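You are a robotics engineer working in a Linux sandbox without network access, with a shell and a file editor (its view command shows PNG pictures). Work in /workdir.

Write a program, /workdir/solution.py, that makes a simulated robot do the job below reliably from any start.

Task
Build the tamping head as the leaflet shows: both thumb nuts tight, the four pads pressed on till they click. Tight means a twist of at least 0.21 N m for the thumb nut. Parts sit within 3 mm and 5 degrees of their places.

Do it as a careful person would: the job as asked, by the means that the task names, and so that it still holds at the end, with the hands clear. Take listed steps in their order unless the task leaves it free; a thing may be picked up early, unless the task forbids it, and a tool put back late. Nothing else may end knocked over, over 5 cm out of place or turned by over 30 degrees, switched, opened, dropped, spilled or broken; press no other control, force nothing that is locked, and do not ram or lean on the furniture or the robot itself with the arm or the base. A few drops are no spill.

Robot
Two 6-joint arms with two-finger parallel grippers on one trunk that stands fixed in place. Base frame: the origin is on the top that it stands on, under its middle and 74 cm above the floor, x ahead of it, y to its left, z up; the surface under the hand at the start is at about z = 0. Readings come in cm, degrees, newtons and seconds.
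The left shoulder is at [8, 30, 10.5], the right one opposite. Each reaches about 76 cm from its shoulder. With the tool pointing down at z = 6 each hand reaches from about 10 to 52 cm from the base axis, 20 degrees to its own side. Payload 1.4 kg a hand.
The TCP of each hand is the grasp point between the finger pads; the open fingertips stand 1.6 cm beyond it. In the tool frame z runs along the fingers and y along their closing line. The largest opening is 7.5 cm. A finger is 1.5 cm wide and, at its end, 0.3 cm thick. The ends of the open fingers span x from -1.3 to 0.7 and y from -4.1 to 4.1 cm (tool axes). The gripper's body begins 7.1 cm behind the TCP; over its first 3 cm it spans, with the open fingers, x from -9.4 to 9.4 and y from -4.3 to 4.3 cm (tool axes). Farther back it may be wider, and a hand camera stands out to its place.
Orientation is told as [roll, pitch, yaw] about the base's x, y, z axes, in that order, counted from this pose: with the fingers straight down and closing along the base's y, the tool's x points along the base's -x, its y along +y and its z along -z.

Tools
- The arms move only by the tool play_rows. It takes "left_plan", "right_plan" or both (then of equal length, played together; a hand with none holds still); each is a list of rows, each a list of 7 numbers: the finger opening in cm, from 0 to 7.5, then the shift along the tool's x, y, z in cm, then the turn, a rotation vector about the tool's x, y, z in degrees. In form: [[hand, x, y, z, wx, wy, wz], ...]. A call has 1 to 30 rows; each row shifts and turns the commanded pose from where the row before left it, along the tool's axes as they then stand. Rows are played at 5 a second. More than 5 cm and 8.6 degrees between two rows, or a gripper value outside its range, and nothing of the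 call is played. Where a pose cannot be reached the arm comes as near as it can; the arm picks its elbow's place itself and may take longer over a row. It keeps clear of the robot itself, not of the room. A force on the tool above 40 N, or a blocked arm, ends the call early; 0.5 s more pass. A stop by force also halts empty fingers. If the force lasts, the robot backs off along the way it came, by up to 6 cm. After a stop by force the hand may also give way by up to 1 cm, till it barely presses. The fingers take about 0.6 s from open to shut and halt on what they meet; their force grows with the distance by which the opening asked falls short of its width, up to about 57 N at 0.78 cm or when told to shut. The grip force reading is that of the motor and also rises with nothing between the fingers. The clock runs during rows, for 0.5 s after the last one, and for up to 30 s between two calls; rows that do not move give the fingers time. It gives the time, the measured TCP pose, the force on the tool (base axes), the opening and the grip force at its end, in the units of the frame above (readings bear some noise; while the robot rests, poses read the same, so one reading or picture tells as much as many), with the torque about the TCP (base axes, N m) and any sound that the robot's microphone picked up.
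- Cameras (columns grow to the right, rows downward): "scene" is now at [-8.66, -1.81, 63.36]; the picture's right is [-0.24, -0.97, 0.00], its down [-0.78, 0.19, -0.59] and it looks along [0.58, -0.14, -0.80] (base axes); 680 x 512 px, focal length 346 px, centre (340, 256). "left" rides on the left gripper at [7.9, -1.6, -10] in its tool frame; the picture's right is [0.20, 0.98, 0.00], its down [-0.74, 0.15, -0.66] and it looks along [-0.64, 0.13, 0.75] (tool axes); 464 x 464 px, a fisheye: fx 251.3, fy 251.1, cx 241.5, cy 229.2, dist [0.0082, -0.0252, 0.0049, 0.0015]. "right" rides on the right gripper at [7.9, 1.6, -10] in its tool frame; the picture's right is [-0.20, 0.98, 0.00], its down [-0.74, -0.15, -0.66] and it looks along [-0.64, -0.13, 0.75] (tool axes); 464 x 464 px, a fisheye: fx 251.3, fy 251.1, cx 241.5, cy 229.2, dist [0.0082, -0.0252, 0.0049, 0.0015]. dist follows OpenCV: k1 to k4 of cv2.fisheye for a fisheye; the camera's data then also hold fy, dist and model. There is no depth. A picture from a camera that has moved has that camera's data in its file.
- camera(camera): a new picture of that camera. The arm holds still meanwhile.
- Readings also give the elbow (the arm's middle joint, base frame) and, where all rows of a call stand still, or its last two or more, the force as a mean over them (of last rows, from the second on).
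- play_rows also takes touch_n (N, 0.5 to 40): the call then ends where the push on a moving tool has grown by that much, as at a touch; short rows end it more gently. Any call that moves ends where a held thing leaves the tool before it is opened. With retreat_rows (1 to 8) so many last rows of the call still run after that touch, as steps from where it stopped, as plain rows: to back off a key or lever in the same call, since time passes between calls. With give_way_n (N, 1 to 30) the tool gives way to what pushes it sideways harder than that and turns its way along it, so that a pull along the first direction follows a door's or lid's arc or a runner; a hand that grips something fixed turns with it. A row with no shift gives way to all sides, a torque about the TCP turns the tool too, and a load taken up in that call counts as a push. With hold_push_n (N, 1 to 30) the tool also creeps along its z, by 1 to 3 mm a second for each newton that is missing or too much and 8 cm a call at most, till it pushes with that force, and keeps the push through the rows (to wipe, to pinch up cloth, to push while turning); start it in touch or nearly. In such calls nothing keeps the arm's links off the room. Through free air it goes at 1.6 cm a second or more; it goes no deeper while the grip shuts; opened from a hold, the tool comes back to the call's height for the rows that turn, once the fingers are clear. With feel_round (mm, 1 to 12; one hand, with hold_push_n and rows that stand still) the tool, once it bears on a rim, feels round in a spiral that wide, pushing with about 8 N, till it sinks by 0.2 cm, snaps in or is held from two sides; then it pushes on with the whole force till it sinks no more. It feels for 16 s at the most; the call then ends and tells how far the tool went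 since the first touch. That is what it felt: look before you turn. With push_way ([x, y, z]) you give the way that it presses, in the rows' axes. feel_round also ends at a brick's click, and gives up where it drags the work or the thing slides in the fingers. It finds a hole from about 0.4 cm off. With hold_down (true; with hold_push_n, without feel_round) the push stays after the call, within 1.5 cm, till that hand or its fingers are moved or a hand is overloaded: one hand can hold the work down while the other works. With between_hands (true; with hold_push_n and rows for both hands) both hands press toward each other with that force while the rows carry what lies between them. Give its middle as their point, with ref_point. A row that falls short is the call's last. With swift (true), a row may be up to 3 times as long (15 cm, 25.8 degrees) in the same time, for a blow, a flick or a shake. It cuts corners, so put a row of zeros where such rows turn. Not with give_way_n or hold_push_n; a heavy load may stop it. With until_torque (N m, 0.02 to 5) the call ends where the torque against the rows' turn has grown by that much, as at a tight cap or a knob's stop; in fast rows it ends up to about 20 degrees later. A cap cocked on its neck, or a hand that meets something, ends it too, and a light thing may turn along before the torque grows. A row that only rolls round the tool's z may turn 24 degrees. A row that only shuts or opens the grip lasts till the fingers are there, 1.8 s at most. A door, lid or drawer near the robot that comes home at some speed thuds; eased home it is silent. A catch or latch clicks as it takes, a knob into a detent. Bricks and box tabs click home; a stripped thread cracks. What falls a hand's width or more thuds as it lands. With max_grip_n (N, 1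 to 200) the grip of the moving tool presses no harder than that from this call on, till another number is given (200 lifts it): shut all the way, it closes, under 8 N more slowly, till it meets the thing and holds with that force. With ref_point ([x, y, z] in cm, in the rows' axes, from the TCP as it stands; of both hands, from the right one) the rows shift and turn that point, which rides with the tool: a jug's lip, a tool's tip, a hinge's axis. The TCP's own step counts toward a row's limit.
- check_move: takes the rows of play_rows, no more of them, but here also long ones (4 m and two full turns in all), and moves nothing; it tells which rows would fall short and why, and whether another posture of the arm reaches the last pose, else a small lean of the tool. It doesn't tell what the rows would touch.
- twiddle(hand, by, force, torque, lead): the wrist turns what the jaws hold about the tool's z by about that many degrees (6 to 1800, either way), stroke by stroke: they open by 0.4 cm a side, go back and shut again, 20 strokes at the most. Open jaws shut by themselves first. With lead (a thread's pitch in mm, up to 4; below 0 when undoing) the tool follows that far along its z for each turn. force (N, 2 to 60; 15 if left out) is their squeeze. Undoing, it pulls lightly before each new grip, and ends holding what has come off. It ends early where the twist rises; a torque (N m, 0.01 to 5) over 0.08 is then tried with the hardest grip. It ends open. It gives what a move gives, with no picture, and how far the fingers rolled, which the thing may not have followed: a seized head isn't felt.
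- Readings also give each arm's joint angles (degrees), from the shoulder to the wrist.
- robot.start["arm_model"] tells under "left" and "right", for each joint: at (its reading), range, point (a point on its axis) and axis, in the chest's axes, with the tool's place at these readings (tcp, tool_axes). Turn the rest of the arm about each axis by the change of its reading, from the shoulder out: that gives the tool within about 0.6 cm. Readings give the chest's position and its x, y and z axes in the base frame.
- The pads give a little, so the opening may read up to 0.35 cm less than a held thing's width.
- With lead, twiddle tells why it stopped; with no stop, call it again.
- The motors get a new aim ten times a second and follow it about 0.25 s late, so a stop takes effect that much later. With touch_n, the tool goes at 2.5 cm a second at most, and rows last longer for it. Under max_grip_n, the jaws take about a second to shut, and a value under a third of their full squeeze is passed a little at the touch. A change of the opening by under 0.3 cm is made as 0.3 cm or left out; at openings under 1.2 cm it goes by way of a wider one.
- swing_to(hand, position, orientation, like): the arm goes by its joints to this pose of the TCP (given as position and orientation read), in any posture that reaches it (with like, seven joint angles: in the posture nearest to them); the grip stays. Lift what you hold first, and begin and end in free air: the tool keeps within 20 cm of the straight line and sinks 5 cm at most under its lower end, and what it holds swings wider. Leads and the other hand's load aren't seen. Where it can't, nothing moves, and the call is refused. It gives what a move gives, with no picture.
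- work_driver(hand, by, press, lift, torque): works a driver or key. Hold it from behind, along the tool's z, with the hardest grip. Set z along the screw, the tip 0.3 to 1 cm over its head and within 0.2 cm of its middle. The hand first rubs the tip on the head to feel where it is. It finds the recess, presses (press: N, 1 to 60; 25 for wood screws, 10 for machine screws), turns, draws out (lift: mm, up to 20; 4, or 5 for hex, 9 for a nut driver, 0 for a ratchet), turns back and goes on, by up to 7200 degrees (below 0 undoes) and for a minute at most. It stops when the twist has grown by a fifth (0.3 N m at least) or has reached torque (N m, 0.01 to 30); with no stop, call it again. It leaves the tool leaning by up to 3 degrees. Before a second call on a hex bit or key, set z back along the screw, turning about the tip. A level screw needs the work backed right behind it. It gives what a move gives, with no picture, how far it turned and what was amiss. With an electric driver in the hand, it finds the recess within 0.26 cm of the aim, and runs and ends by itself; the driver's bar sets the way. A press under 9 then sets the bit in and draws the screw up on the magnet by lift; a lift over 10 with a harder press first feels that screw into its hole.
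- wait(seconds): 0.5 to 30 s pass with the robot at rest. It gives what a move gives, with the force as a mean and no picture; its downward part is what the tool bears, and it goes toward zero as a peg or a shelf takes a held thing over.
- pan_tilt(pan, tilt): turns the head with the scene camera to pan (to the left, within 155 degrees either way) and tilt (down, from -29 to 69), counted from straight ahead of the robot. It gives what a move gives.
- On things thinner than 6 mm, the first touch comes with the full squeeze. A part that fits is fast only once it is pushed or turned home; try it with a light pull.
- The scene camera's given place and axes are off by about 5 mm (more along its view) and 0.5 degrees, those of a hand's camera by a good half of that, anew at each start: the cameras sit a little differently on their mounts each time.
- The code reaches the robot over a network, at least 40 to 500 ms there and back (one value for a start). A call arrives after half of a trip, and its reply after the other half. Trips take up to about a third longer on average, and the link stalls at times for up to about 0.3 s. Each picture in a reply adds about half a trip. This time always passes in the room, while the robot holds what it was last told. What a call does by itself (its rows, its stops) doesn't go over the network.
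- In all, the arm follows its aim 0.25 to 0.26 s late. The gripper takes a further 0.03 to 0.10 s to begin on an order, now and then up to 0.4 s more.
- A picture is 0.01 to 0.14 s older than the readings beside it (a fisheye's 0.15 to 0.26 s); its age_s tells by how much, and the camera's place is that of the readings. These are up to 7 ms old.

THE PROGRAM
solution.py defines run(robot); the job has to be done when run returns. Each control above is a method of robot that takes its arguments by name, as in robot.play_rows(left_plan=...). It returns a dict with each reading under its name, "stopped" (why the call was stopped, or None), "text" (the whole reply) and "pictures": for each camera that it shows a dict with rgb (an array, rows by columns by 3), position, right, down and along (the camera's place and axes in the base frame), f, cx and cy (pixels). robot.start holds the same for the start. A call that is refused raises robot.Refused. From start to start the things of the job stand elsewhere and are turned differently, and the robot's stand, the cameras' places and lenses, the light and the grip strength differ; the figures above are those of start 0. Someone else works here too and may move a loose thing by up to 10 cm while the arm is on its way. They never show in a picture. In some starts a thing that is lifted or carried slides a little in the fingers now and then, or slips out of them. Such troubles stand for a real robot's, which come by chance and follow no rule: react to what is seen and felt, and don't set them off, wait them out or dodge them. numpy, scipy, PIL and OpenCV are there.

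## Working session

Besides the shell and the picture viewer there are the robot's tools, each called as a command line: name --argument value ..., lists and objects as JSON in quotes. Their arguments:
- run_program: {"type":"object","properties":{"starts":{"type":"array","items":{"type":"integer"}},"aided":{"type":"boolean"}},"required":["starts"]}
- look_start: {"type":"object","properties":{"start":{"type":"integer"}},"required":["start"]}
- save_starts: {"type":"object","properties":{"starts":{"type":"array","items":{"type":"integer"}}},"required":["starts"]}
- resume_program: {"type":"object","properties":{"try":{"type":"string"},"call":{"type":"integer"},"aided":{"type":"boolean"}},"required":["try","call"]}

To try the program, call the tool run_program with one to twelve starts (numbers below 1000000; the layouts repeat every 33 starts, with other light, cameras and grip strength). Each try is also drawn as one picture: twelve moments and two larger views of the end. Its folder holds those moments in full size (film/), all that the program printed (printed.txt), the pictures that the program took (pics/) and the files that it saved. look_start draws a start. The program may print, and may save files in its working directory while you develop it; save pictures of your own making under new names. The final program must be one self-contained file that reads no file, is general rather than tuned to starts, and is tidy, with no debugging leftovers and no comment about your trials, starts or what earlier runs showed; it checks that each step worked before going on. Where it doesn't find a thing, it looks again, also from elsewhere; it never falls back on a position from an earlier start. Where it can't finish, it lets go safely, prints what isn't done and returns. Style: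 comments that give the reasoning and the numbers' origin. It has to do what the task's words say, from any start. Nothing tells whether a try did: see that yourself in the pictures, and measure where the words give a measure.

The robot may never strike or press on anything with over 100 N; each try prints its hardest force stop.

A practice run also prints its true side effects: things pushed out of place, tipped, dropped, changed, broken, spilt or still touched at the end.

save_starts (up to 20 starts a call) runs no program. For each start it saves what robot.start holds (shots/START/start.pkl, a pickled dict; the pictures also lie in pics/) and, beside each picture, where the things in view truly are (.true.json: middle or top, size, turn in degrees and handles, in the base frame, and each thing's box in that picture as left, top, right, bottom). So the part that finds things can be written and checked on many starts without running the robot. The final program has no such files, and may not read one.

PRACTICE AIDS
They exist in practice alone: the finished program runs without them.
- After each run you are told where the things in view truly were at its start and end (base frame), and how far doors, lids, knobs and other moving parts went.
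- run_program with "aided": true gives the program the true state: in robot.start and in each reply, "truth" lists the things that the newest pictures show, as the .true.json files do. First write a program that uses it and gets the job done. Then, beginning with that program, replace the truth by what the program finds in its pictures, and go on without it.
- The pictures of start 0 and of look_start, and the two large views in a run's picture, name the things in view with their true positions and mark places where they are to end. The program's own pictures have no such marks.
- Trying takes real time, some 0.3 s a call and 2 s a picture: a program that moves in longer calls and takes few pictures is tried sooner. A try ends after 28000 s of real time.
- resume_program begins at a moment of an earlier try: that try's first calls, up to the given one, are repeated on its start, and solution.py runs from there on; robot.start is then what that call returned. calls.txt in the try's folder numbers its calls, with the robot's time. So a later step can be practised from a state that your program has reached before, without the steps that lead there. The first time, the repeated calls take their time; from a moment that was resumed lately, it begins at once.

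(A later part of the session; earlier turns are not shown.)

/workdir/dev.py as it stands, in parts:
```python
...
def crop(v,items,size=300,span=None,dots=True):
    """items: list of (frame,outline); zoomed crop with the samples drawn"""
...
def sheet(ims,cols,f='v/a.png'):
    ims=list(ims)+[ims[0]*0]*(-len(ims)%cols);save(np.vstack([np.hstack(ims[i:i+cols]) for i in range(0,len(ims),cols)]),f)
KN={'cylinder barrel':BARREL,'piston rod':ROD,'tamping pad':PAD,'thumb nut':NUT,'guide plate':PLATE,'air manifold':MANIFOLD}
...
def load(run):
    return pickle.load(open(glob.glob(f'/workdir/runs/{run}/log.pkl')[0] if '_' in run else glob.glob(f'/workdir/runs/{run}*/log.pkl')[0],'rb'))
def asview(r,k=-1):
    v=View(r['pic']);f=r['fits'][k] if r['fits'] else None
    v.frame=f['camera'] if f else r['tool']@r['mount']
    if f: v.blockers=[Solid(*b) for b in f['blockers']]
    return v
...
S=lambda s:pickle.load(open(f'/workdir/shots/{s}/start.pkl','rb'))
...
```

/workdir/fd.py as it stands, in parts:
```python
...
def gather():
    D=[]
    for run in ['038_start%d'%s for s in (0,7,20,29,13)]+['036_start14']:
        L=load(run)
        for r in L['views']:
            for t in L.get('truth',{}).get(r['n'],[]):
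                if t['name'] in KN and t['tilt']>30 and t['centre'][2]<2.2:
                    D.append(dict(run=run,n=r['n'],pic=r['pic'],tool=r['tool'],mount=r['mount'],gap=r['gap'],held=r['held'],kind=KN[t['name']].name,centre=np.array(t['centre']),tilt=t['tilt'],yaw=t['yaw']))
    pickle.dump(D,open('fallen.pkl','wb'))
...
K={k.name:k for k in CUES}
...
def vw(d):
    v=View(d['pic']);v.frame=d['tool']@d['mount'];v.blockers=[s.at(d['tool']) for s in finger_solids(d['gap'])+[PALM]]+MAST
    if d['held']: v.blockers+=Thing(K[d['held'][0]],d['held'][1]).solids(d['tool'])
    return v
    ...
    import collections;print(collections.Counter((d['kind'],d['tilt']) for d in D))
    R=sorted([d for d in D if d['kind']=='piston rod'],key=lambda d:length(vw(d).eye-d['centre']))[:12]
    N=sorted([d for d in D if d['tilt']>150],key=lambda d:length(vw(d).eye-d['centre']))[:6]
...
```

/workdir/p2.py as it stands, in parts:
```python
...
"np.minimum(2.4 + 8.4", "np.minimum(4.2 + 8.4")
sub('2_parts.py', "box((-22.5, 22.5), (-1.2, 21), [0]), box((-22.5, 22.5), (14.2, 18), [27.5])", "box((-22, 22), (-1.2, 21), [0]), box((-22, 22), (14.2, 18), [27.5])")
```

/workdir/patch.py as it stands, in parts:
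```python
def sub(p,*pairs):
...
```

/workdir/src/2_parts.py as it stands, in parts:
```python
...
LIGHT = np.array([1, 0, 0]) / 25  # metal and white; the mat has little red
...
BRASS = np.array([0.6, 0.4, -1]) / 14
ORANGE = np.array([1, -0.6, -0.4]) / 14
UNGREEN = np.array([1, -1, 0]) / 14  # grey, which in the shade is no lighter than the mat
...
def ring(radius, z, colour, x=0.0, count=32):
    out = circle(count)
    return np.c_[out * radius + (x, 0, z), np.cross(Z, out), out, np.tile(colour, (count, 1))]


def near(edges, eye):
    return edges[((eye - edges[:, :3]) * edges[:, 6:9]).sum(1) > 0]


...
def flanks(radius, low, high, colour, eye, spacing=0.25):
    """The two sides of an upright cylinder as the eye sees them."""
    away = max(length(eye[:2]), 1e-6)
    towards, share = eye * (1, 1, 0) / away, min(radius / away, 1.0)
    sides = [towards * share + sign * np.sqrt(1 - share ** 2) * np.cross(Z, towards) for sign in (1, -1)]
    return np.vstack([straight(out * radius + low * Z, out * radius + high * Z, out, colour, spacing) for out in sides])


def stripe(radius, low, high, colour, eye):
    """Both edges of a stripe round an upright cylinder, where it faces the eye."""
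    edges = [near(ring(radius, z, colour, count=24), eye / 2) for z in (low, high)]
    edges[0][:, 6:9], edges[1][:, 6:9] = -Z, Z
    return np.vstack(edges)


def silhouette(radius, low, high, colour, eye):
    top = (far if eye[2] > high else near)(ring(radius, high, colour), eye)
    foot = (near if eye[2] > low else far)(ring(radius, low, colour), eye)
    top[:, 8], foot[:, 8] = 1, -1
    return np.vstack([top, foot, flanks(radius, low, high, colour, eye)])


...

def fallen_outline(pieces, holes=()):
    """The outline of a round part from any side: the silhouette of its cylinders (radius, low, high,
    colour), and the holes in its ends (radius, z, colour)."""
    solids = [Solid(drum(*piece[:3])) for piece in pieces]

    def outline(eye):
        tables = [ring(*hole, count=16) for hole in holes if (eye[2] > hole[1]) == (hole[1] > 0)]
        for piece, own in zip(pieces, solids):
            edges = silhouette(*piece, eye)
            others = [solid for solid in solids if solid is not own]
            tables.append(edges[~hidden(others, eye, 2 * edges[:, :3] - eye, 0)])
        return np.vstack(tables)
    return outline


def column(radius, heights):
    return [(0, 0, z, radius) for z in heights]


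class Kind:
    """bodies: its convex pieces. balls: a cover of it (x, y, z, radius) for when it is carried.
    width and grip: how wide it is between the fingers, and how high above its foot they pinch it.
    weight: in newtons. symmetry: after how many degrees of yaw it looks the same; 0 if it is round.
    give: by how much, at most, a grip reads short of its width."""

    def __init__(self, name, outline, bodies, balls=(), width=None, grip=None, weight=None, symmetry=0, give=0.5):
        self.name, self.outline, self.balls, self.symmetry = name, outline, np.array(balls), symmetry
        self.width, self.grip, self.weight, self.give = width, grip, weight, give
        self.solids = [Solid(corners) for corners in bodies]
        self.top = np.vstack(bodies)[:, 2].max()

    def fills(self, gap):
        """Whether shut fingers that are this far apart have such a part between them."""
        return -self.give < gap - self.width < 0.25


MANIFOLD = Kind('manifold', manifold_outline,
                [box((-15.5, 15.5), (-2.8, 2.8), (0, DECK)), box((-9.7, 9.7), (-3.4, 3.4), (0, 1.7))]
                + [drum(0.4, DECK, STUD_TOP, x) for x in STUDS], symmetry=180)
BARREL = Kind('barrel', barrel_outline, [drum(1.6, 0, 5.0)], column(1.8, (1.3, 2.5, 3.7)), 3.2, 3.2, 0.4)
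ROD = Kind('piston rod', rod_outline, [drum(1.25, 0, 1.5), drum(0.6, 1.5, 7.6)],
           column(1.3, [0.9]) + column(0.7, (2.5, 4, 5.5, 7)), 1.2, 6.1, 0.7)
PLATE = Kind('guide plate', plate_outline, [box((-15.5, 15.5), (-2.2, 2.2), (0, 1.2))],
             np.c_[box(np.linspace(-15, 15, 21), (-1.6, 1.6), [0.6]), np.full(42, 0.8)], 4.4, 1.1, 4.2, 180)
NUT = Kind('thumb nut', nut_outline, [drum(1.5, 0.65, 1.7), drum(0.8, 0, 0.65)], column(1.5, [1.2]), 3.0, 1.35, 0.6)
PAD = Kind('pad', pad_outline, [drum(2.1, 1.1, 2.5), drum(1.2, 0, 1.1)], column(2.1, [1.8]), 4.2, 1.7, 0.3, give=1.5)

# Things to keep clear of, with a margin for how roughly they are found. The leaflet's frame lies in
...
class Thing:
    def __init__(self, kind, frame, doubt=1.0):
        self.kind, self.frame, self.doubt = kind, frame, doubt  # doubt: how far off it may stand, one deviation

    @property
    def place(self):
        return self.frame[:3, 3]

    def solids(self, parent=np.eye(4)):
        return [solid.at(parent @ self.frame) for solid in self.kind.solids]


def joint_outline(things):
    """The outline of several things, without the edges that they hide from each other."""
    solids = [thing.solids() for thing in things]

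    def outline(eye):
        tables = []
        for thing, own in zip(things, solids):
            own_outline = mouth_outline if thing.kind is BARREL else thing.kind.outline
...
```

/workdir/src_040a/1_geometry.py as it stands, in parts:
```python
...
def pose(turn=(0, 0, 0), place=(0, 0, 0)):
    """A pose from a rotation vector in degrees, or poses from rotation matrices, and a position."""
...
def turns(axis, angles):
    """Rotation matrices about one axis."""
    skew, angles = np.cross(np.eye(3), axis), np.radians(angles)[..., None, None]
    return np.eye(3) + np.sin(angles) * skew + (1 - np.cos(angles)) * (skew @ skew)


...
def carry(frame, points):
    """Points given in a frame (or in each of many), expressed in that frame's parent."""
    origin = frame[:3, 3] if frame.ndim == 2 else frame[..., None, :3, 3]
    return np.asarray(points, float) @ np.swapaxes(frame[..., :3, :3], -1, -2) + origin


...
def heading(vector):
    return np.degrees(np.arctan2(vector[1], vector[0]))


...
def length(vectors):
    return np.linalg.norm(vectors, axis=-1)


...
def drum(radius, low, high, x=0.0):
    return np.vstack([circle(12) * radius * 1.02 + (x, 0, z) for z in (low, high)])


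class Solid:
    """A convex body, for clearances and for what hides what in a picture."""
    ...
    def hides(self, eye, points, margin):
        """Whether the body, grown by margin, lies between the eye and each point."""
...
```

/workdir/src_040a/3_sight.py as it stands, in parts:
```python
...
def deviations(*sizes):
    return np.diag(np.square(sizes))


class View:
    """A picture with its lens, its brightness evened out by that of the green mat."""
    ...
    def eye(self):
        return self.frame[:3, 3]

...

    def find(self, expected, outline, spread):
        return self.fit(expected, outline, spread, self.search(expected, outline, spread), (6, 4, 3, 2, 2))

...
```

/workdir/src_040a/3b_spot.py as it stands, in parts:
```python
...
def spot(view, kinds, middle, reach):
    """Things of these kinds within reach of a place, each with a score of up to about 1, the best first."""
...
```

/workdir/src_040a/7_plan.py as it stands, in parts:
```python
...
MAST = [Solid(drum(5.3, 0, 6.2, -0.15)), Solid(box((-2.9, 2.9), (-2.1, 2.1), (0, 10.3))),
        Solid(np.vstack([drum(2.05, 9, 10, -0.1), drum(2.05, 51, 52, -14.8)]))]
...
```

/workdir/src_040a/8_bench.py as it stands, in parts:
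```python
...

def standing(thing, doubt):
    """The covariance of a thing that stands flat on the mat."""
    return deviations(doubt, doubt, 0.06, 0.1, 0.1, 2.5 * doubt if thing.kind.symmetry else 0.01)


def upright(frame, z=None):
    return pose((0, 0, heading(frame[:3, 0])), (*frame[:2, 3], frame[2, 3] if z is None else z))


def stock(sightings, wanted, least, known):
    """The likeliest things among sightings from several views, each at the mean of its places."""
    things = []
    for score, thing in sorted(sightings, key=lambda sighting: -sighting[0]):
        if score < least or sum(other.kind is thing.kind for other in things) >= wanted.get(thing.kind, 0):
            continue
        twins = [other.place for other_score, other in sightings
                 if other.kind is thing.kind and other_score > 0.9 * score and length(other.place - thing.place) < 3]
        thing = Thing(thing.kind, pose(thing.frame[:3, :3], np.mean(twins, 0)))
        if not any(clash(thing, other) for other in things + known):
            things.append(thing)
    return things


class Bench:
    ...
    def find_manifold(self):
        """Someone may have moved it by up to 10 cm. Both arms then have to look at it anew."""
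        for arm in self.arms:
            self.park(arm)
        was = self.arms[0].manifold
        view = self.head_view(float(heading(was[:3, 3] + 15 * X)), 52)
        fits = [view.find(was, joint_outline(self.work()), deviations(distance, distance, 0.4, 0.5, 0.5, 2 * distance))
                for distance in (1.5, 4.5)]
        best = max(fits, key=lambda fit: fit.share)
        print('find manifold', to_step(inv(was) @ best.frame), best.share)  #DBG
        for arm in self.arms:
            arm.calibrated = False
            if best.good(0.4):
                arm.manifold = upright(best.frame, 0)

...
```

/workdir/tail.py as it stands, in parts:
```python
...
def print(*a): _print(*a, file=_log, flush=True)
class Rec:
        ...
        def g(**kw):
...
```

View /workdir/v/a.png

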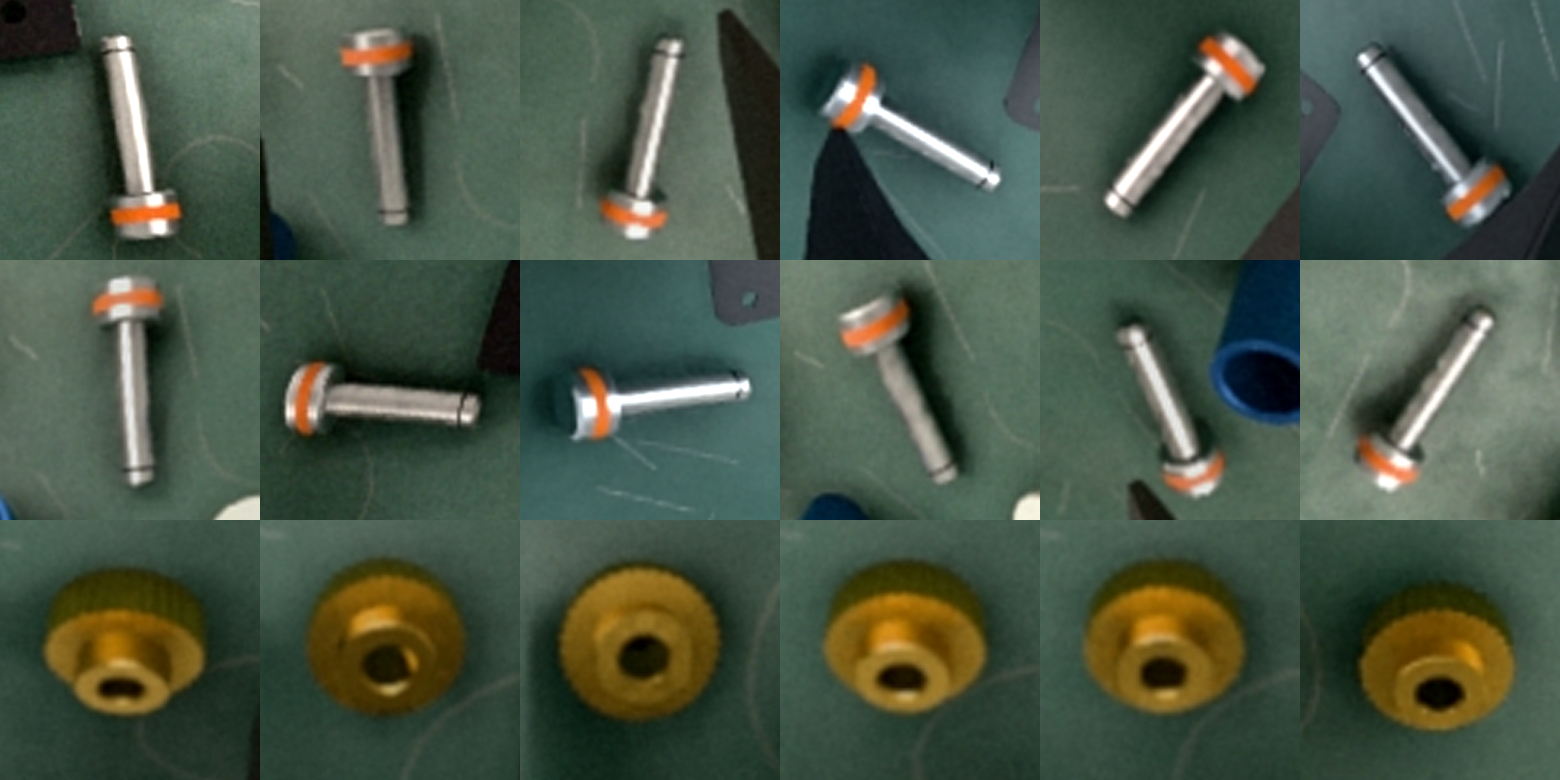

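```bash
cd /workdir && cat > p1.py <<'EOF'
from patch import sub
sub('2_parts.py',
 ("def fallen_outline(", "def column("),
'''def turned_outline(pieces, eye, holes=()):
    """A round part from any side: the silhouette of its cylinders (radius, low, high, colour), and
    the holes in its ends (radius, z, colour)."""
    tables = [ring(*hole, count=16) for hole in holes if (eye[2] > hole[1]) == (hole[1] > 0)]
    for piece, other in zip(pieces, pieces[::-1]):
        edges = silhouette(*piece, eye)
        tables.append(edges[~Solid(drum(*other[:3])).hides(eye, 2 * edges[:, :3] - eye, 0)])
    return np.vstack(tables)


def fallen_rod_outline(eye):
    return np.vstack([turned_outline([(1.15, 0, 1.5, LIGHT), (0.52, 1.5, 7.6, LIGHT)], eye),
                      stripe(1.26, 0.55, 1.05, ORANGE, eye)])


def fallen_nut_outline(eye):
    return turned_outline([(1.48, 0.7, 1.7, BRASS), (0.78, 0, 0.7, BRASS)], eye, [(0.4, z, -BRASS) for z in (0, 1.7)])


def fallen_pad_outline(eye):
    return turned_outline([(2.1, 1.18, 2.5, LIGHT + UNGREEN), (1.15, 0, 1.18, LIGHT + UNGREEN)], eye, [(0.6, 0, -LIGHT)])


''',
 ("    give: by how much", "    def fills"),
'''    give: by how much, at most, a grip reads short of its width.
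    tilts and fallen: how far its axis may be from the upright once it has fallen over, and its outline then."""

    def __init__(self, name, outline, bodies, balls=(), width=None, grip=None, weight=None, symmetry=0, give=0.5,
                 tilts=(), fallen=None):
        self.name, self.outline, self.balls, self.symmetry = name, outline, np.array(balls), symmetry
        self.width, self.grip, self.weight, self.give = width, grip, weight, give
        self.tilts, self.fallen = (0, *tilts), fallen
        self.solids, self.corners = [Solid(corners) for corners in bodies], np.vstack(bodies)
        self.top = self.corners[:, 2].max()

    def resting(self, tilt, yaw, place):
        """The frame in which it rests on the mat with its middle over a place. Its y axis is level."""
        turn = turns(Z, yaw) @ turns(Y, tilt)
        lowest = (self.corners @ turns(Y, tilt)[2]).min()
        return pose(turn, (place - turn[..., 2] * self.top / 2) * (1, 1, 0) - lowest * Z)

''',
 "3.2, 3.2, 0.4)", "3.2, 3.2, 0.4,\n              tilts=[90], fallen=barrel_outline)",
 "1.2, 6.1, 0.7)", "1.2, 6.1, 0.7, tilts=[96], fallen=fallen_rod_outline)",
 "3.0, 1.35, 0.6)", "3.0, 1.35, 0.6,\n           tilts=[90, 47, 180], fallen=fallen_nut_outline)",
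 "4.2, 1.7, 0.3, give=1.5)", "4.2, 1.7, 0.3,\n           give=1.5, tilts=[90, 45, 180], fallen=fallen_pad_outline)",
 "    def solids(self, parent=np.eye(4)):",
'''    @property
    def middle(self):
        return carry(self.frame, self.kind.top / 2 * Z)

    @property
    def tilt(self):
        """The nearest of the tilts at which it can rest."""
        actual = np.degrees(np.arccos(np.clip(self.frame[2, 2], -1, 1)))
        return min(self.kind.tilts, key=lambda tilt: abs(tilt - actual))

    @property
    def outline(self):
        return self.kind.fallen if self.tilt else self.kind.outline

    def solids(self, parent=np.eye(4)):''')
sub('8_bench.py',
 ("def standing(", "def stock("),
'''def standing(thing, doubt):
    """The covariance, in its own frame, of a thing that rests on the mat."""
    yaw = doubt * (2.5 if thing.kind.symmetry else 12 if thing.tilt % 180 else 0.01)
    turn = np.kron(np.eye(2), thing.frame[:3, :3])
    return turn.T @ deviations(doubt, doubt, 0.06, 0.1, 0.1, yaw) @ turn


def levelled(frame, tilt=0, z=None):
    """The frame with its y axis level and its z axis at just this tilt."""
    turn = turns(Z, heading(frame[:3, 1]) - 90) @ turns(Y, tilt)
    return pose(turn, (*frame[:2, 3], frame[2, 3] if z is None else z))


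''',
 "upright(best.frame, 0)", "levelled(best.frame, z=0)")
EOF
python3 p1.py; cat > t.py <<'EOF'
from fd import *
def guesses(kind,c): return [Thing(kind,kind.resting(t,y,c)) for t in kind.tilts for y in (range(0,360,30) if t%180 else [0])]
AD=deviations(.1,.1,.1,.3,.3,.3)
ims=[];rng=np.random.default_rng(0);t0=time.time()
for d in D:
    kind=K[d['kind']];v=vw(d);G=guesses(kind,d['centre']+rng.normal(0,.6,3))
    F=[v.find(g.frame,g.outline,standing(g,1.)+AD) for g in G]
    by={t:max((f.share for f,g in zip(F,G) if g.tilt==t)) for t in kind.tilts}
    i=np.argmax([f.share for f in F]);g=Thing(kind,F[i].frame)
    print(d['run'][4:],d['n'],kind.name[-3:],d['tilt'],'d%.0f'%length(v.eye-d['centre']),{k:round(float(x),2) for k,x in by.items()},g.middle-d['centre'],'' if g.tilt==d['tilt'] else 'WRONG')
    if F[i].share<.75 or g.tilt!=d['tilt'] or d['tilt']==45: ims.append(crop(v,[(g.frame,g.outline)],200))
print(time.time()-t0);sheet(ims[:32],8)
EOF
python3 t.py
```

```text
start0 65 rel 90 d29 {0: 0.4, 90: 0.99} [ 0.1  -0.01 -0.06] 
start0 70 rel 90 d28 {0: 0.2, 90: 1.0} [0.09 0.21 0.06] 
start0 72 rel 90 d28 {0: 0.26, 90: 1.0} [0.22 0.03 0.07] 
start0 98 rod 96 d28 {0: 0.25, 96: 0.9} [ 0.15  0.23 -0.03] 
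start0 101 rod 96 d32 {0: 0.15, 96: 0.87} [-0.31  0.72 -0.06] 
start0 107 rod 96 d33 {0: 0.18, 96: 0.71} [0.12 0.79 0.03] 
start0 132 rel 90 d29 {0: 0.19, 90: 1.0} [-0.05  0.31  0.02] 
start0 132 nut 47 d28 {0: 0.46, 90: 0.53, 47: 0.72, 180: 0.36} [-0.04  0.1   0.06] 
start0 134 rel 90 d35 {0: 0.19, 90: 0.93} [0.2  0.05 0.01] 
start0 134 nut 47 d30 {0: 0.7, 90: 0.59, 47: 0.91, 180: 0.62} [ 0.08 -0.01  0.04] 
start0 136 nut 47 d28 {0: 0.68, 90: 0.59, 47: 0.8, 180: 0.66} [0.02 0.33 0.04] 
start0 138 rel 90 d31 {0: 0.16, 90: 1.0} [-0.06  0.2   0.01] 
start7 72 rel 90 d31 {0: 0.19, 90: 0.9} [0.12 0.34 0.06] 
start7 77 rel 90 d32 {0: 0.6, 90: 1.0} [0.06 0.08 0.05] 
start7 98 rod 96 d27 {0: 0.12, 96: 0.64} [-0.22 -0.17 -0.09] 
start7 98 rel 90 d28 {0: 0.26, 90: 0.91} [-0.01  0.25 -0.02] 
start7 101 rod 96 d31 {0: 0.22, 96: 0.53} [-0.44  1.36 -0.06] 
start7 103 rod 96 d28 {0: 0.25, 96: 0.54} [-0.21  0.15 -0.08] 
start7 152 rod 96 d31 {0: 0.41, 96: 0.73} [-0.9   0.55 -0.  ] 
start7 152 pad 45 d27 {0: 0.46, 90: 0.57, 45: 0.9, 180: 0.33} [ 0.08 -0.04  0.08] 
start7 155 rod 96 d30 {0: 0.33, 96: 0.64} [-0.12  0.33 -0.07] 
start7 157 rod 96 d30 {0: 0.13, 96: 0.68} [-0.15 -0.25 -0.07] 
start7 157 rel 90 d26 {0: 0.37, 90: 1.0} [0.02 0.07 0.07] 
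start20 85 rel 90 d25 {0: 0.19, 90: 1.0} [ 0.24 -0.25  0.11] 
start20 88 rel 90 d30 {0: 0.17, 90: 1.0} [-0.05 -0.42  0.06] 
start20 91 rel 90 d32 {0: 0.21, 90: 1.0} [ 0.26 -0.4   0.05] 
start20 119 rod 96 d28 {0: 0.29, 96: 0.5} [1.68 2.84 0.03] 
start20 122 rod 96 d29 {0: 0.26, 96: 0.6} [-0.08  0.02 -0.04] 
start20 124 rod 96 d30 {0: 0.15, 96: 0.44} [-0.22  0.46  0.05] 
start20 156 rel 90 d24 {0: 0.77, 90: 1.0} [-0.19  0.4   0.12] 
start20 171 rel 90 d26 {0: 0.47, 90: 0.94} [-0.24  0.4   0.1 ] 
start20 171 pad 45 d27 {0: 0.54, 90: 0.56, 45: 1.0, 180: 0.45} [-0.31  0.18  0.05] 
start20 176 pad 45 d35 {0: 0.67, 90: 0.8, 45: 0.94, 180: 0.57} [-0.42  0.23  0.05] 
start20 179 rel 90 d34 {0: 0.53, 90: 1.0} [-0.19  0.66  0.03] 
start20 179 pad 45 d26 {0: 0.45, 90: 0.49, 45: 0.98, 180: 0.29} [-0.09  0.18  0.04] 
start29 71 rel 90 d25 {0: 0.66, 90: 0.99} [-0.07  0.09  0.05] 
start29 76 rel 90 d25 {0: 0.19, 90: 1.0} [-0.26 -0.19  0.02] 
start29 101 rod 96 d25 {0: 0.26, 96: 0.83} [-0.02  0.17 -0.07] 
start29 106 rod 96 d32 {0: 0.22, 96: 0.81} [-0.01 -0.11 -0.01] 
start29 111 rel 90 d32 {0: 0.17, 90: 1.0} [-0.2  -0.54  0.13] 
start29 114 rel 90 d28 {0: 0.27, 90: 1.0} [-0.15 -0.54  0.32] 
start29 117 rel 90 d33 {0: 0.24, 90: 1.0} [-0.06 -0.42  0.1 ] 
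start29 122 rel 90 d33 {0: 0.33, 90: 1.0} [ 0.02 -0.95  0.13] 
start29 124 rel 90 d32 {0: 0.29, 90: 0.96} [ 0.05 -1.14  0.19] 
start29 139 nut 47 d28 {0: 0.57, 90: 0.56, 47: 0.84, 180: 0.53} [-0.46  0.08  0.05] 
start29 141 nut 47 d31 {0: 0.73, 90: 0.71, 47: 0.98, 180: 0.7} [-0.27  0.17  0.04] 
start29 143 rod 96 d34 {0: 0.13, 96: 0.62} [0.18 1.   0.02] 
start29 143 nut 47 d27 {0: 0.73, 90: 0.58, 47: 0.86, 180: 0.7} [-0.27 -0.16  0.04] 
start29 145 rod 96 d30 {0: 0.29, 96: 0.71} [-0.39  0.04  0.01] 
start29 166 rel 90 d36 {0: 0.16, 90: 0.99} [-0.26 -0.01  0.02] 
start29 166 pad 45 d26 {0: 0.67, 90: 0.55, 45: 0.96, 180: 0.47} [-0.31  0.16  0.06] 
start29 169 pad 45 d29 {0: 0.62, 90: 0.64, 45: 0.98, 180: 0.4} [-0.17 -0.06  0.08] 
start29 171 rel 90 d29 {0: 0.29, 90: 0.94} [-0.15 -0.06  0.08] 
start29 174 pad 45 d35 {0: 0.67, 90: 0.72, 45: 1.0, 180: 0.6} [-0.46 -0.2   0.04] 
start13 444 nut 180 d22 {0: 0.54, 90: 0.62, 47: 0.49, 180: 0.8} [ 0.06  0.5  -0.08] 
start13 447 nut 180 d16 {0: 0.46, 90: 0.52, 47: 0.46, 180: 1.0} [ 0.08  0.55 -0.16] 
start13 450 nut 180 d22 {0: 0.64, 90: 0.66, 47: 0.5, 180: 0.82} [ 0.11  0.47 -0.12] 
start13 452 nut 180 d27 {0: 0.66, 90: 0.71, 47: 0.58, 180: 0.64} [0.23 0.39 0.61] WRONG
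start13 455 nut 180 d22 {0: 0.7, 90: 0.56, 47: 0.55, 180: 0.75} [ 0.09  0.54 -0.02] 
start13 457 nut 180 d20 {0: 0.48, 90: 0.47, 47: 0.53, 180: 0.95} [ 0.05  0.67 -0.03] 
start13 473 nut 180 d32 {0: 0.45, 90: 0.52, 47: 0.57, 180: 0.57} [0.74 0.23 0.36] WRONG
start13 478 nut 180 d22 {0: 0.55, 90: 0.5, 47: 0.5, 180: 0.91} [-0.11 -0.11 -0.13] 
start13 481 nut 180 d16 {0: 0.54, 90: 0.42, 47: 0.43, 180: 0.9} [-0.08 -0.08 -0.06] 
start13 483 nut 180 d14 {0: 0.43, 90: 0.34, 47: 0.36, 180: 0.86} [-0.08 -0.06  0.08] 
start13 486 nut 180 d22 {0: 0.57, 90: 0.53, 47: 0.51, 180: 0.89} [-0.13 -0.03 -0.14] 
start13 488 nut 180 d22 {0: 0.71, 90: 0.54, 47: 0.52, 180: 0.75} [-0.16  0.06 -0.08] 
start13 491 nut 180 d16 {0: 0.39, 90: 0.5, 47: 0.41, 180: 0.93} [-0.08 -0.1  -0.11] 
start13 494 nut 180 d22 {0: 0.59, 90: 0.52, 47: 0.5, 180: 0.75} [-0.15  0.07 -0.09] 
start13 496 nut 180 d23 {0: 0.71, 90: 0.44, 47: 0.57, 180: 0.84} [-0.18  0.23 -0.13] 
start13 499 nut 180 d17 {0: 0.64, 90: 0.41, 47: 0.5, 180: 0.8} [-0.12  0.19 -0.08] 
start13 501 nut 180 d14 {0: 0.39, 90: 0.41, 47: 0.44, 180: 0.95} [-0.11  0.01 -0.08] 
start13 504 nut 180 d23 {0: 0.71, 90: 0.43, 47: 0.56, 180: 0.84} [-0.23  0.33 -0.12] 
start13 506 nut 180 d23 {0: 0.64, 90: 0.41, 47: 0.52, 180: 0.82} [-0.22  0.29 -0.12] 
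start13 509 nut 180 d17 {0: 0.7, 90: 0.36, 47: 0.52, 180: 0.89} [-0.17  0.2  -0.08] 
start13 511 nut 180 d14 {0: 0.68, 90: 0.38, 47: 0.47, 180: 0.82} [-0.18  0.17  0.05] 
27.760079383850098
```

View /workdir/v/a.png

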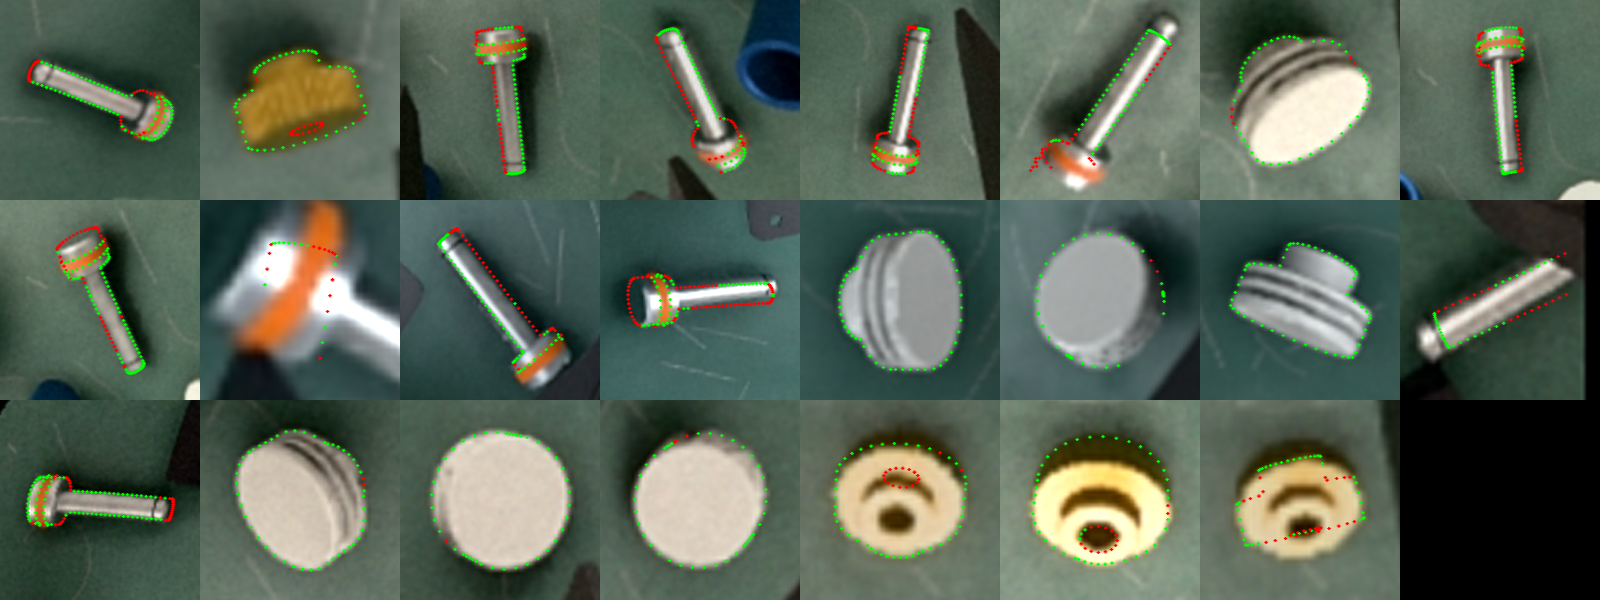

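```bash
cd /workdir && cat > t.py <<'EOF'
from fd import *
def guesses(kind,c): return [Thing(kind,kind.resting(t,y,c)) for t in kind.tilts[1:] for y in (range(0,360,30) if t%180 else [0])]
AD=deviations(.1,.1,.1,.3,.3,.3)
R=[d for d in D if d['kind']=='piston rod']
def mk(r,col,pr,pcol,groove,lo=.55,hi=1.05):
    def o(eye):
        t=[flanks(r,2.0,7.3,col,eye),stripe(1.26,lo,hi,ORANGE,eye)]
        if pr: t.append(turned_outline([(pr,0,1.5,pcol),(r,1.5,7.6,col)],eye)); t.pop(0)
        if groove: t.append(stripe(.59,6.85,7.1,-LIGHT,eye))
        return np.vstack(t)
    return o
G=LIGHT+UNGREEN
for name,o in dict(a=mk(.52,LIGHT,1.15,LIGHT,0),b=mk(.52,G,1.15,G,0),c=mk(.45,G,0,0,0),d=mk(.52,G,0,0,0),e=mk(.58,G,0,0,0),f=mk(.52,G,0,0,1),g=mk(.52,G,0,0,0,.5,1.),h=mk(.58,G,1.2,G,0,.5,1.),i=mk(.52,LIGHT,0,0,0,.5,1.)).items():
    rng=np.random.default_rng(0);S=[];E=[]
    for d in R:
        v=vw(d);Gs=guesses(ROD,d['centre']+rng.normal(0,.6,3));F=[v.find(g.frame,o,standing(g,1.)+AD) for g in Gs]
        f=max(F,key=lambda f:f.share*min(f.count,50));S.append(f.share);E.append(length((Thing(ROD,f.frame).middle-d['centre'])[:2]))
    print(name,np.sort(S),np.sort(E)[[4,8,12,14,15]])
EOF
python3 t.py
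```

```text
a [0.48 0.5  0.54 0.58 0.59 0.6  0.65 0.65 0.67 0.68 0.71 0.72 0.8  0.83 0.86 0.9 ] [0.27 0.35 0.79 1.04 1.37]
b [0.52 0.52 0.57 0.57 0.58 0.62 0.65 0.66 0.69 0.69 0.7  0.72 0.8  0.83 0.87 0.88] [0.26 0.3  0.4  0.77 1.45]
c [0.64 0.78 0.88 0.89 0.9  0.93 0.95 0.95 0.95 0.97 0.97 0.97 0.97 0.98 0.98 0.98] [0.18 0.26 0.53 0.75 1.07]
d [0.46 0.57 0.58 0.75 0.76 0.77 0.79 0.8  0.85 0.89 0.91 0.94 0.95 0.97 0.98 0.98] [0.19 0.27 0.55 0.76 1.05]
e [0.43 0.56 0.58 0.58 0.58 0.59 0.62 0.64 0.65 0.67 0.69 0.72 0.83 0.83 0.83 0.9 ] [0.18 0.32 0.57 0.79 1.03]
f [0.55 0.58 0.6  0.66 0.7  0.74 0.74 0.77 0.78 0.83 0.86 0.86 0.91 0.92 0.93 0.95] [0.14 0.26 0.42 0.66 0.95]
g [0.46 0.57 0.58 0.73 0.73 0.77 0.79 0.81 0.83 0.91 0.92 0.94 0.95 0.98 0.98 0.98] [0.21 0.28 0.58 0.71 1.01]
h [0.38 0.41 0.49 0.5  0.5  0.54 0.55 0.57 0.57 0.6  0.6  0.68 0.68 0.75 0.79 0.8 ] [0.26 0.34 0.66 1.03 1.53]
i [0.43 0.55 0.72 0.73 0.73 0.73 0.79 0.83 0.86 0.86 0.92 0.94 0.94 0.97 0.97 0.98] [0.21 0.27 0.59 0.71 1.01]
```

```bash
cd /workdir && cat > p1.py <<'EOF'
from patch import sub
sub('2_parts.py',
 ("def fallen_rod_outline", "def fallen_nut_outline"),
'''def fallen_rod_outline(eye):
    """The seal, and the bright middle of the shank, whose flanks mirror the mat."""
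    return np.vstack([stripe(1.26, 0.55, 1.05, ORANGE, eye), flanks(0.45, 2.0, 7.3, LIGHT + UNGREEN, eye)])


''',
 "[(0.4, z, -BRASS) for z in (0, 1.7)]", "[(0.4, z, -LIGHT) for z in (0, 1.7)]")
EOF
python3 p1.py; cat > t.py <<'EOF'
from dev import *
import sys
def guesses(kind,c): return [Thing(kind,kind.resting(t,y,c)) for t in kind.tilts[1:] for y in (range(0,360,30) if t%180 else [0])]
KO={k.outline.__name__:k for k in (BARREL,ROD,NUT,PAD)};TN={v:k for k,v in KN.items()}
R=[];ims=[];t0=time.time();tot=0
for s in sys.argv[2:]:
    L=load('039_start'+s)
    for r in L['views']:
        for k,f in enumerate(r['fits']):
            kind=KO.get(f['name'])
            if not kind or f['expected'][2,3]>1: continue
            if r['held'] and length(f['expected'][:3,3]-(r['tool']@r['held'][1])[:3,3])<.5: continue
            tot+=1
            if f['share']>=.85: continue
            v=asview(r,k);G=guesses(kind,f['expected'][:3,3]);AD=deviations(.1,.1,.1,.3,.3,.3)
            F=[v.find(g.frame,g.outline,standing(g,1.)+AD) for g in G];i=np.argmax([x.share*(x.count>=30) for x in F]);b=F[i]
            R.append((kind.name[-3:],f['share'],b.share*(b.count>=30)))
            if b.count>=30 and b.share>max(f['share']+.03,.66):
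                print(s,r['n'],kind.name,'%.2f %d -> %d: %.2f %d'%(f['share'],f['count'],G[i].tilt,b.share,b.count),'FLIP' if b.share>max(f['share']+.1,.75) else '');ims+=[crop(v,[(f['frame'],kind.outline)],160),crop(v,[(b.frame,G[i].outline)],160)]
print(tot,len(R),time.time()-t0)
if ims: sheet(ims[:50],10,sys.argv[1])
EOF
(python3 t.py v/a.png 37 39 43 44 45 49 > v/o1 & python3 t.py v/b.png 51 52 54 56 58 59 > v/o2; wait); cat v/o1 v/o2
```

```text
344 35 32.08069086074829
51 49 pad 0.72 41 -> 45: 0.95 40 FLIP
52 100 pad 0.71 40 -> 45: 0.93 39 FLIP
59 283 pad 0.84 46 -> 45: 0.98 41 FLIP
348 61 44.08505368232727
```

View /workdir/v/b.png

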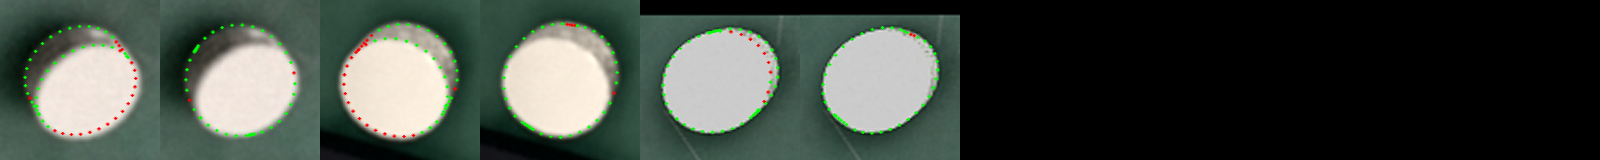

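```bash
cd /workdir && cat > p1.py <<'EOF'
from patch import sub
sub('2_parts.py',
 ("def fallen_pad_outline", "def column("),
'''def fallen_pad_outline(eye):
    edges = turned_outline([(2.1, 1.18, 2.5, LIGHT + UNGREEN), (1.15, 0, 1.18, LIGHT + UNGREEN)], eye, [(0.6, 0, -LIGHT)])
    return np.vstack([edges, near(ring(2.1, 2.48, LIGHT), eye)]) if eye[2] > 2.5 + length(eye[:2]) / 2 else edges


''')
EOF
python3 p1.py; (python3 t.py v/a.png 37 39 43 44 45 49 > v/o1 & python3 t.py v/b.png 51 52 54 56 58 59 > v/o2; wait); cat v/o1 v/o2; cp t.py flip.py; cat > t.py <<'EOF'
from fd import *
def guesses(kind,c): return [Thing(kind,kind.resting(t,y,c)) for t in kind.tilts for y in (range(0,360,30) if t%180 else [0])]
AD=deviations(.1,.1,.1,.3,.3,.3);rng=np.random.default_rng(0)
for d in D:
    kind=K[d['kind']]
    if kind not in (NUT,PAD): continue
    v=vw(d);G=guesses(kind,d['centre']+rng.normal(0,.6,3))
    F=[v.find(g.frame,g.outline,standing(g,1.)+AD) for g in G]
    by={t:max((f.share for f,g in zip(F,G) if g.tilt==t)) for t in kind.tilts}
    print(kind.name[-3:],d['tilt'],np.array(list(by.values())),end='; ')
# cues
for s in (0,7,20,29):
    L=load('038_start%d'%s);print()
    for n,p in L['scenes']:
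        if n<150: continue
        v=View(p);v.blockers=MAST;T=[t for t in L['truth'][n] if t['tilt']>30];S=spot(v,[BARREL,ROD,NUT,PAD],(35,0),65)
        print(s,n,[(t['name'][-3:],t['tilt'],round(float(max([sc for sc,x in S if x.kind is KN[t['name']] and length(x.place[:2]-t['centre'][:2])<4.5]+[0])),2)) for t in T])
EOF
python3 t.py
```

```text
344 35 27.422886848449707
51 49 pad 0.72 41 -> 45: 0.85 46 FLIP
52 100 pad 0.71 40 -> 45: 0.78 42 
348 61 39.50955581665039
nut 47 [0.48 0.55 0.72 0.36]; nut 47 [0.68 0.57 0.93 0.64]; nut 47 [0.71 0.64 0.91 0.68]; pad 45 [0.43 0.57 0.93 0.34]; pad 45 [0.54 0.56 0.96 0.45]; pad 45 [0.64 0.65 0.93 0.57]; pad 45 [0.45 0.49 1.   0.29]; nut 47 [0.54 0.56 0.84 0.54]; nut 47 [0.73 0.63 0.96 0.7 ]; nut 47 [0.73 0.64 0.93 0.7 ]; pad 45 [0.69 0.55 0.86 0.47]; pad 45 [0.62 0.62 0.88 0.4 ]; pad 45 [0.68 0.72 0.91 0.6 ]; nut 180 [0.54 0.59 0.53 0.8 ]; nut 180 [0.43 0.52 0.45 0.95]; nut 180 [0.62 0.66 0.51 0.82]; nut 180 [0.66 0.87 0.68 0.93]; nut 180 [0.68 0.55 0.55 0.93]; nut 180 [0.55 0.52 0.51 1.  ]; nut 180 [0.45 0.7  0.64 0.75]; nut 180 [0.55 0.53 0.54 0.88]; nut 180 [0.54 0.41 0.39 0.88]; nut 180 [0.34 0.36 0.34 0.86]; nut 180 [0.55 0.58 0.56 0.88]; nut 180 [0.71 0.55 0.56 0.75]; nut 180 [0.43 0.42 0.43 0.95]; nut 180 [0.61 0.5  0.55 0.75]; nut 180 [0.71 0.49 0.58 0.88]; nut 180 [0.66 0.41 0.56 0.79]; nut 180 [0.57 0.39 0.37 0.96]; nut 180 [0.71 0.44 0.6  0.82]; nut 180 [0.64 0.44 0.59 0.8 ]; nut 180 [0.7  0.38 0.53 0.88]; nut 180 [0.68 0.38 0.49 0.75]; 
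0 168 [('rel', 90, 1.15), ('rod', 96, 0.0), ('nut', 47, 1.06)]
0 170 [('rel', 90, 1.12), ('rod', 96, 0.0), ('nut', 47, 1.06)]
0 172 [('rel', 90, 1.15), ('rod', 96, 0.0), ('nut', 47, 1.06)]

7 164 [('rod', 96, 0.0), ('rel', 90, 1.09), ('pad', 45, 1.04)]
7 166 [('rod', 96, 0.0), ('rel', 90, 1.06), ('pad', 45, 1.04)]
7 168 [('rod', 96, 0.0), ('rel', 90, 1.08), ('pad', 45, 1.04)]

20 182 [('rel', 90, 1.14), ('rod', 96, 0.0), ('pad', 45, 1.04)]
20 184 [('rel', 90, 1.12), ('rod', 96, 0.0), ('pad', 45, 1.04)]
20 186 [('rel', 90, 1.13), ('rod', 96, 0.0), ('pad', 45, 1.03)]

29 180 [('rod', 96, 0.0), ('rel', 90, 0.81), ('pad', 45, 1.04), ('nut', 47, 1.06)]
29 182 [('rod', 96, 0.0), ('rel', 90, 0.6), ('pad', 45, 1.04), ('nut', 47, 1.06)]
29 184 [('rod', 96, 0.0), ('rel', 90, 0.0), ('pad', 45, 1.04), ('nut', 47, 1.06)]
```

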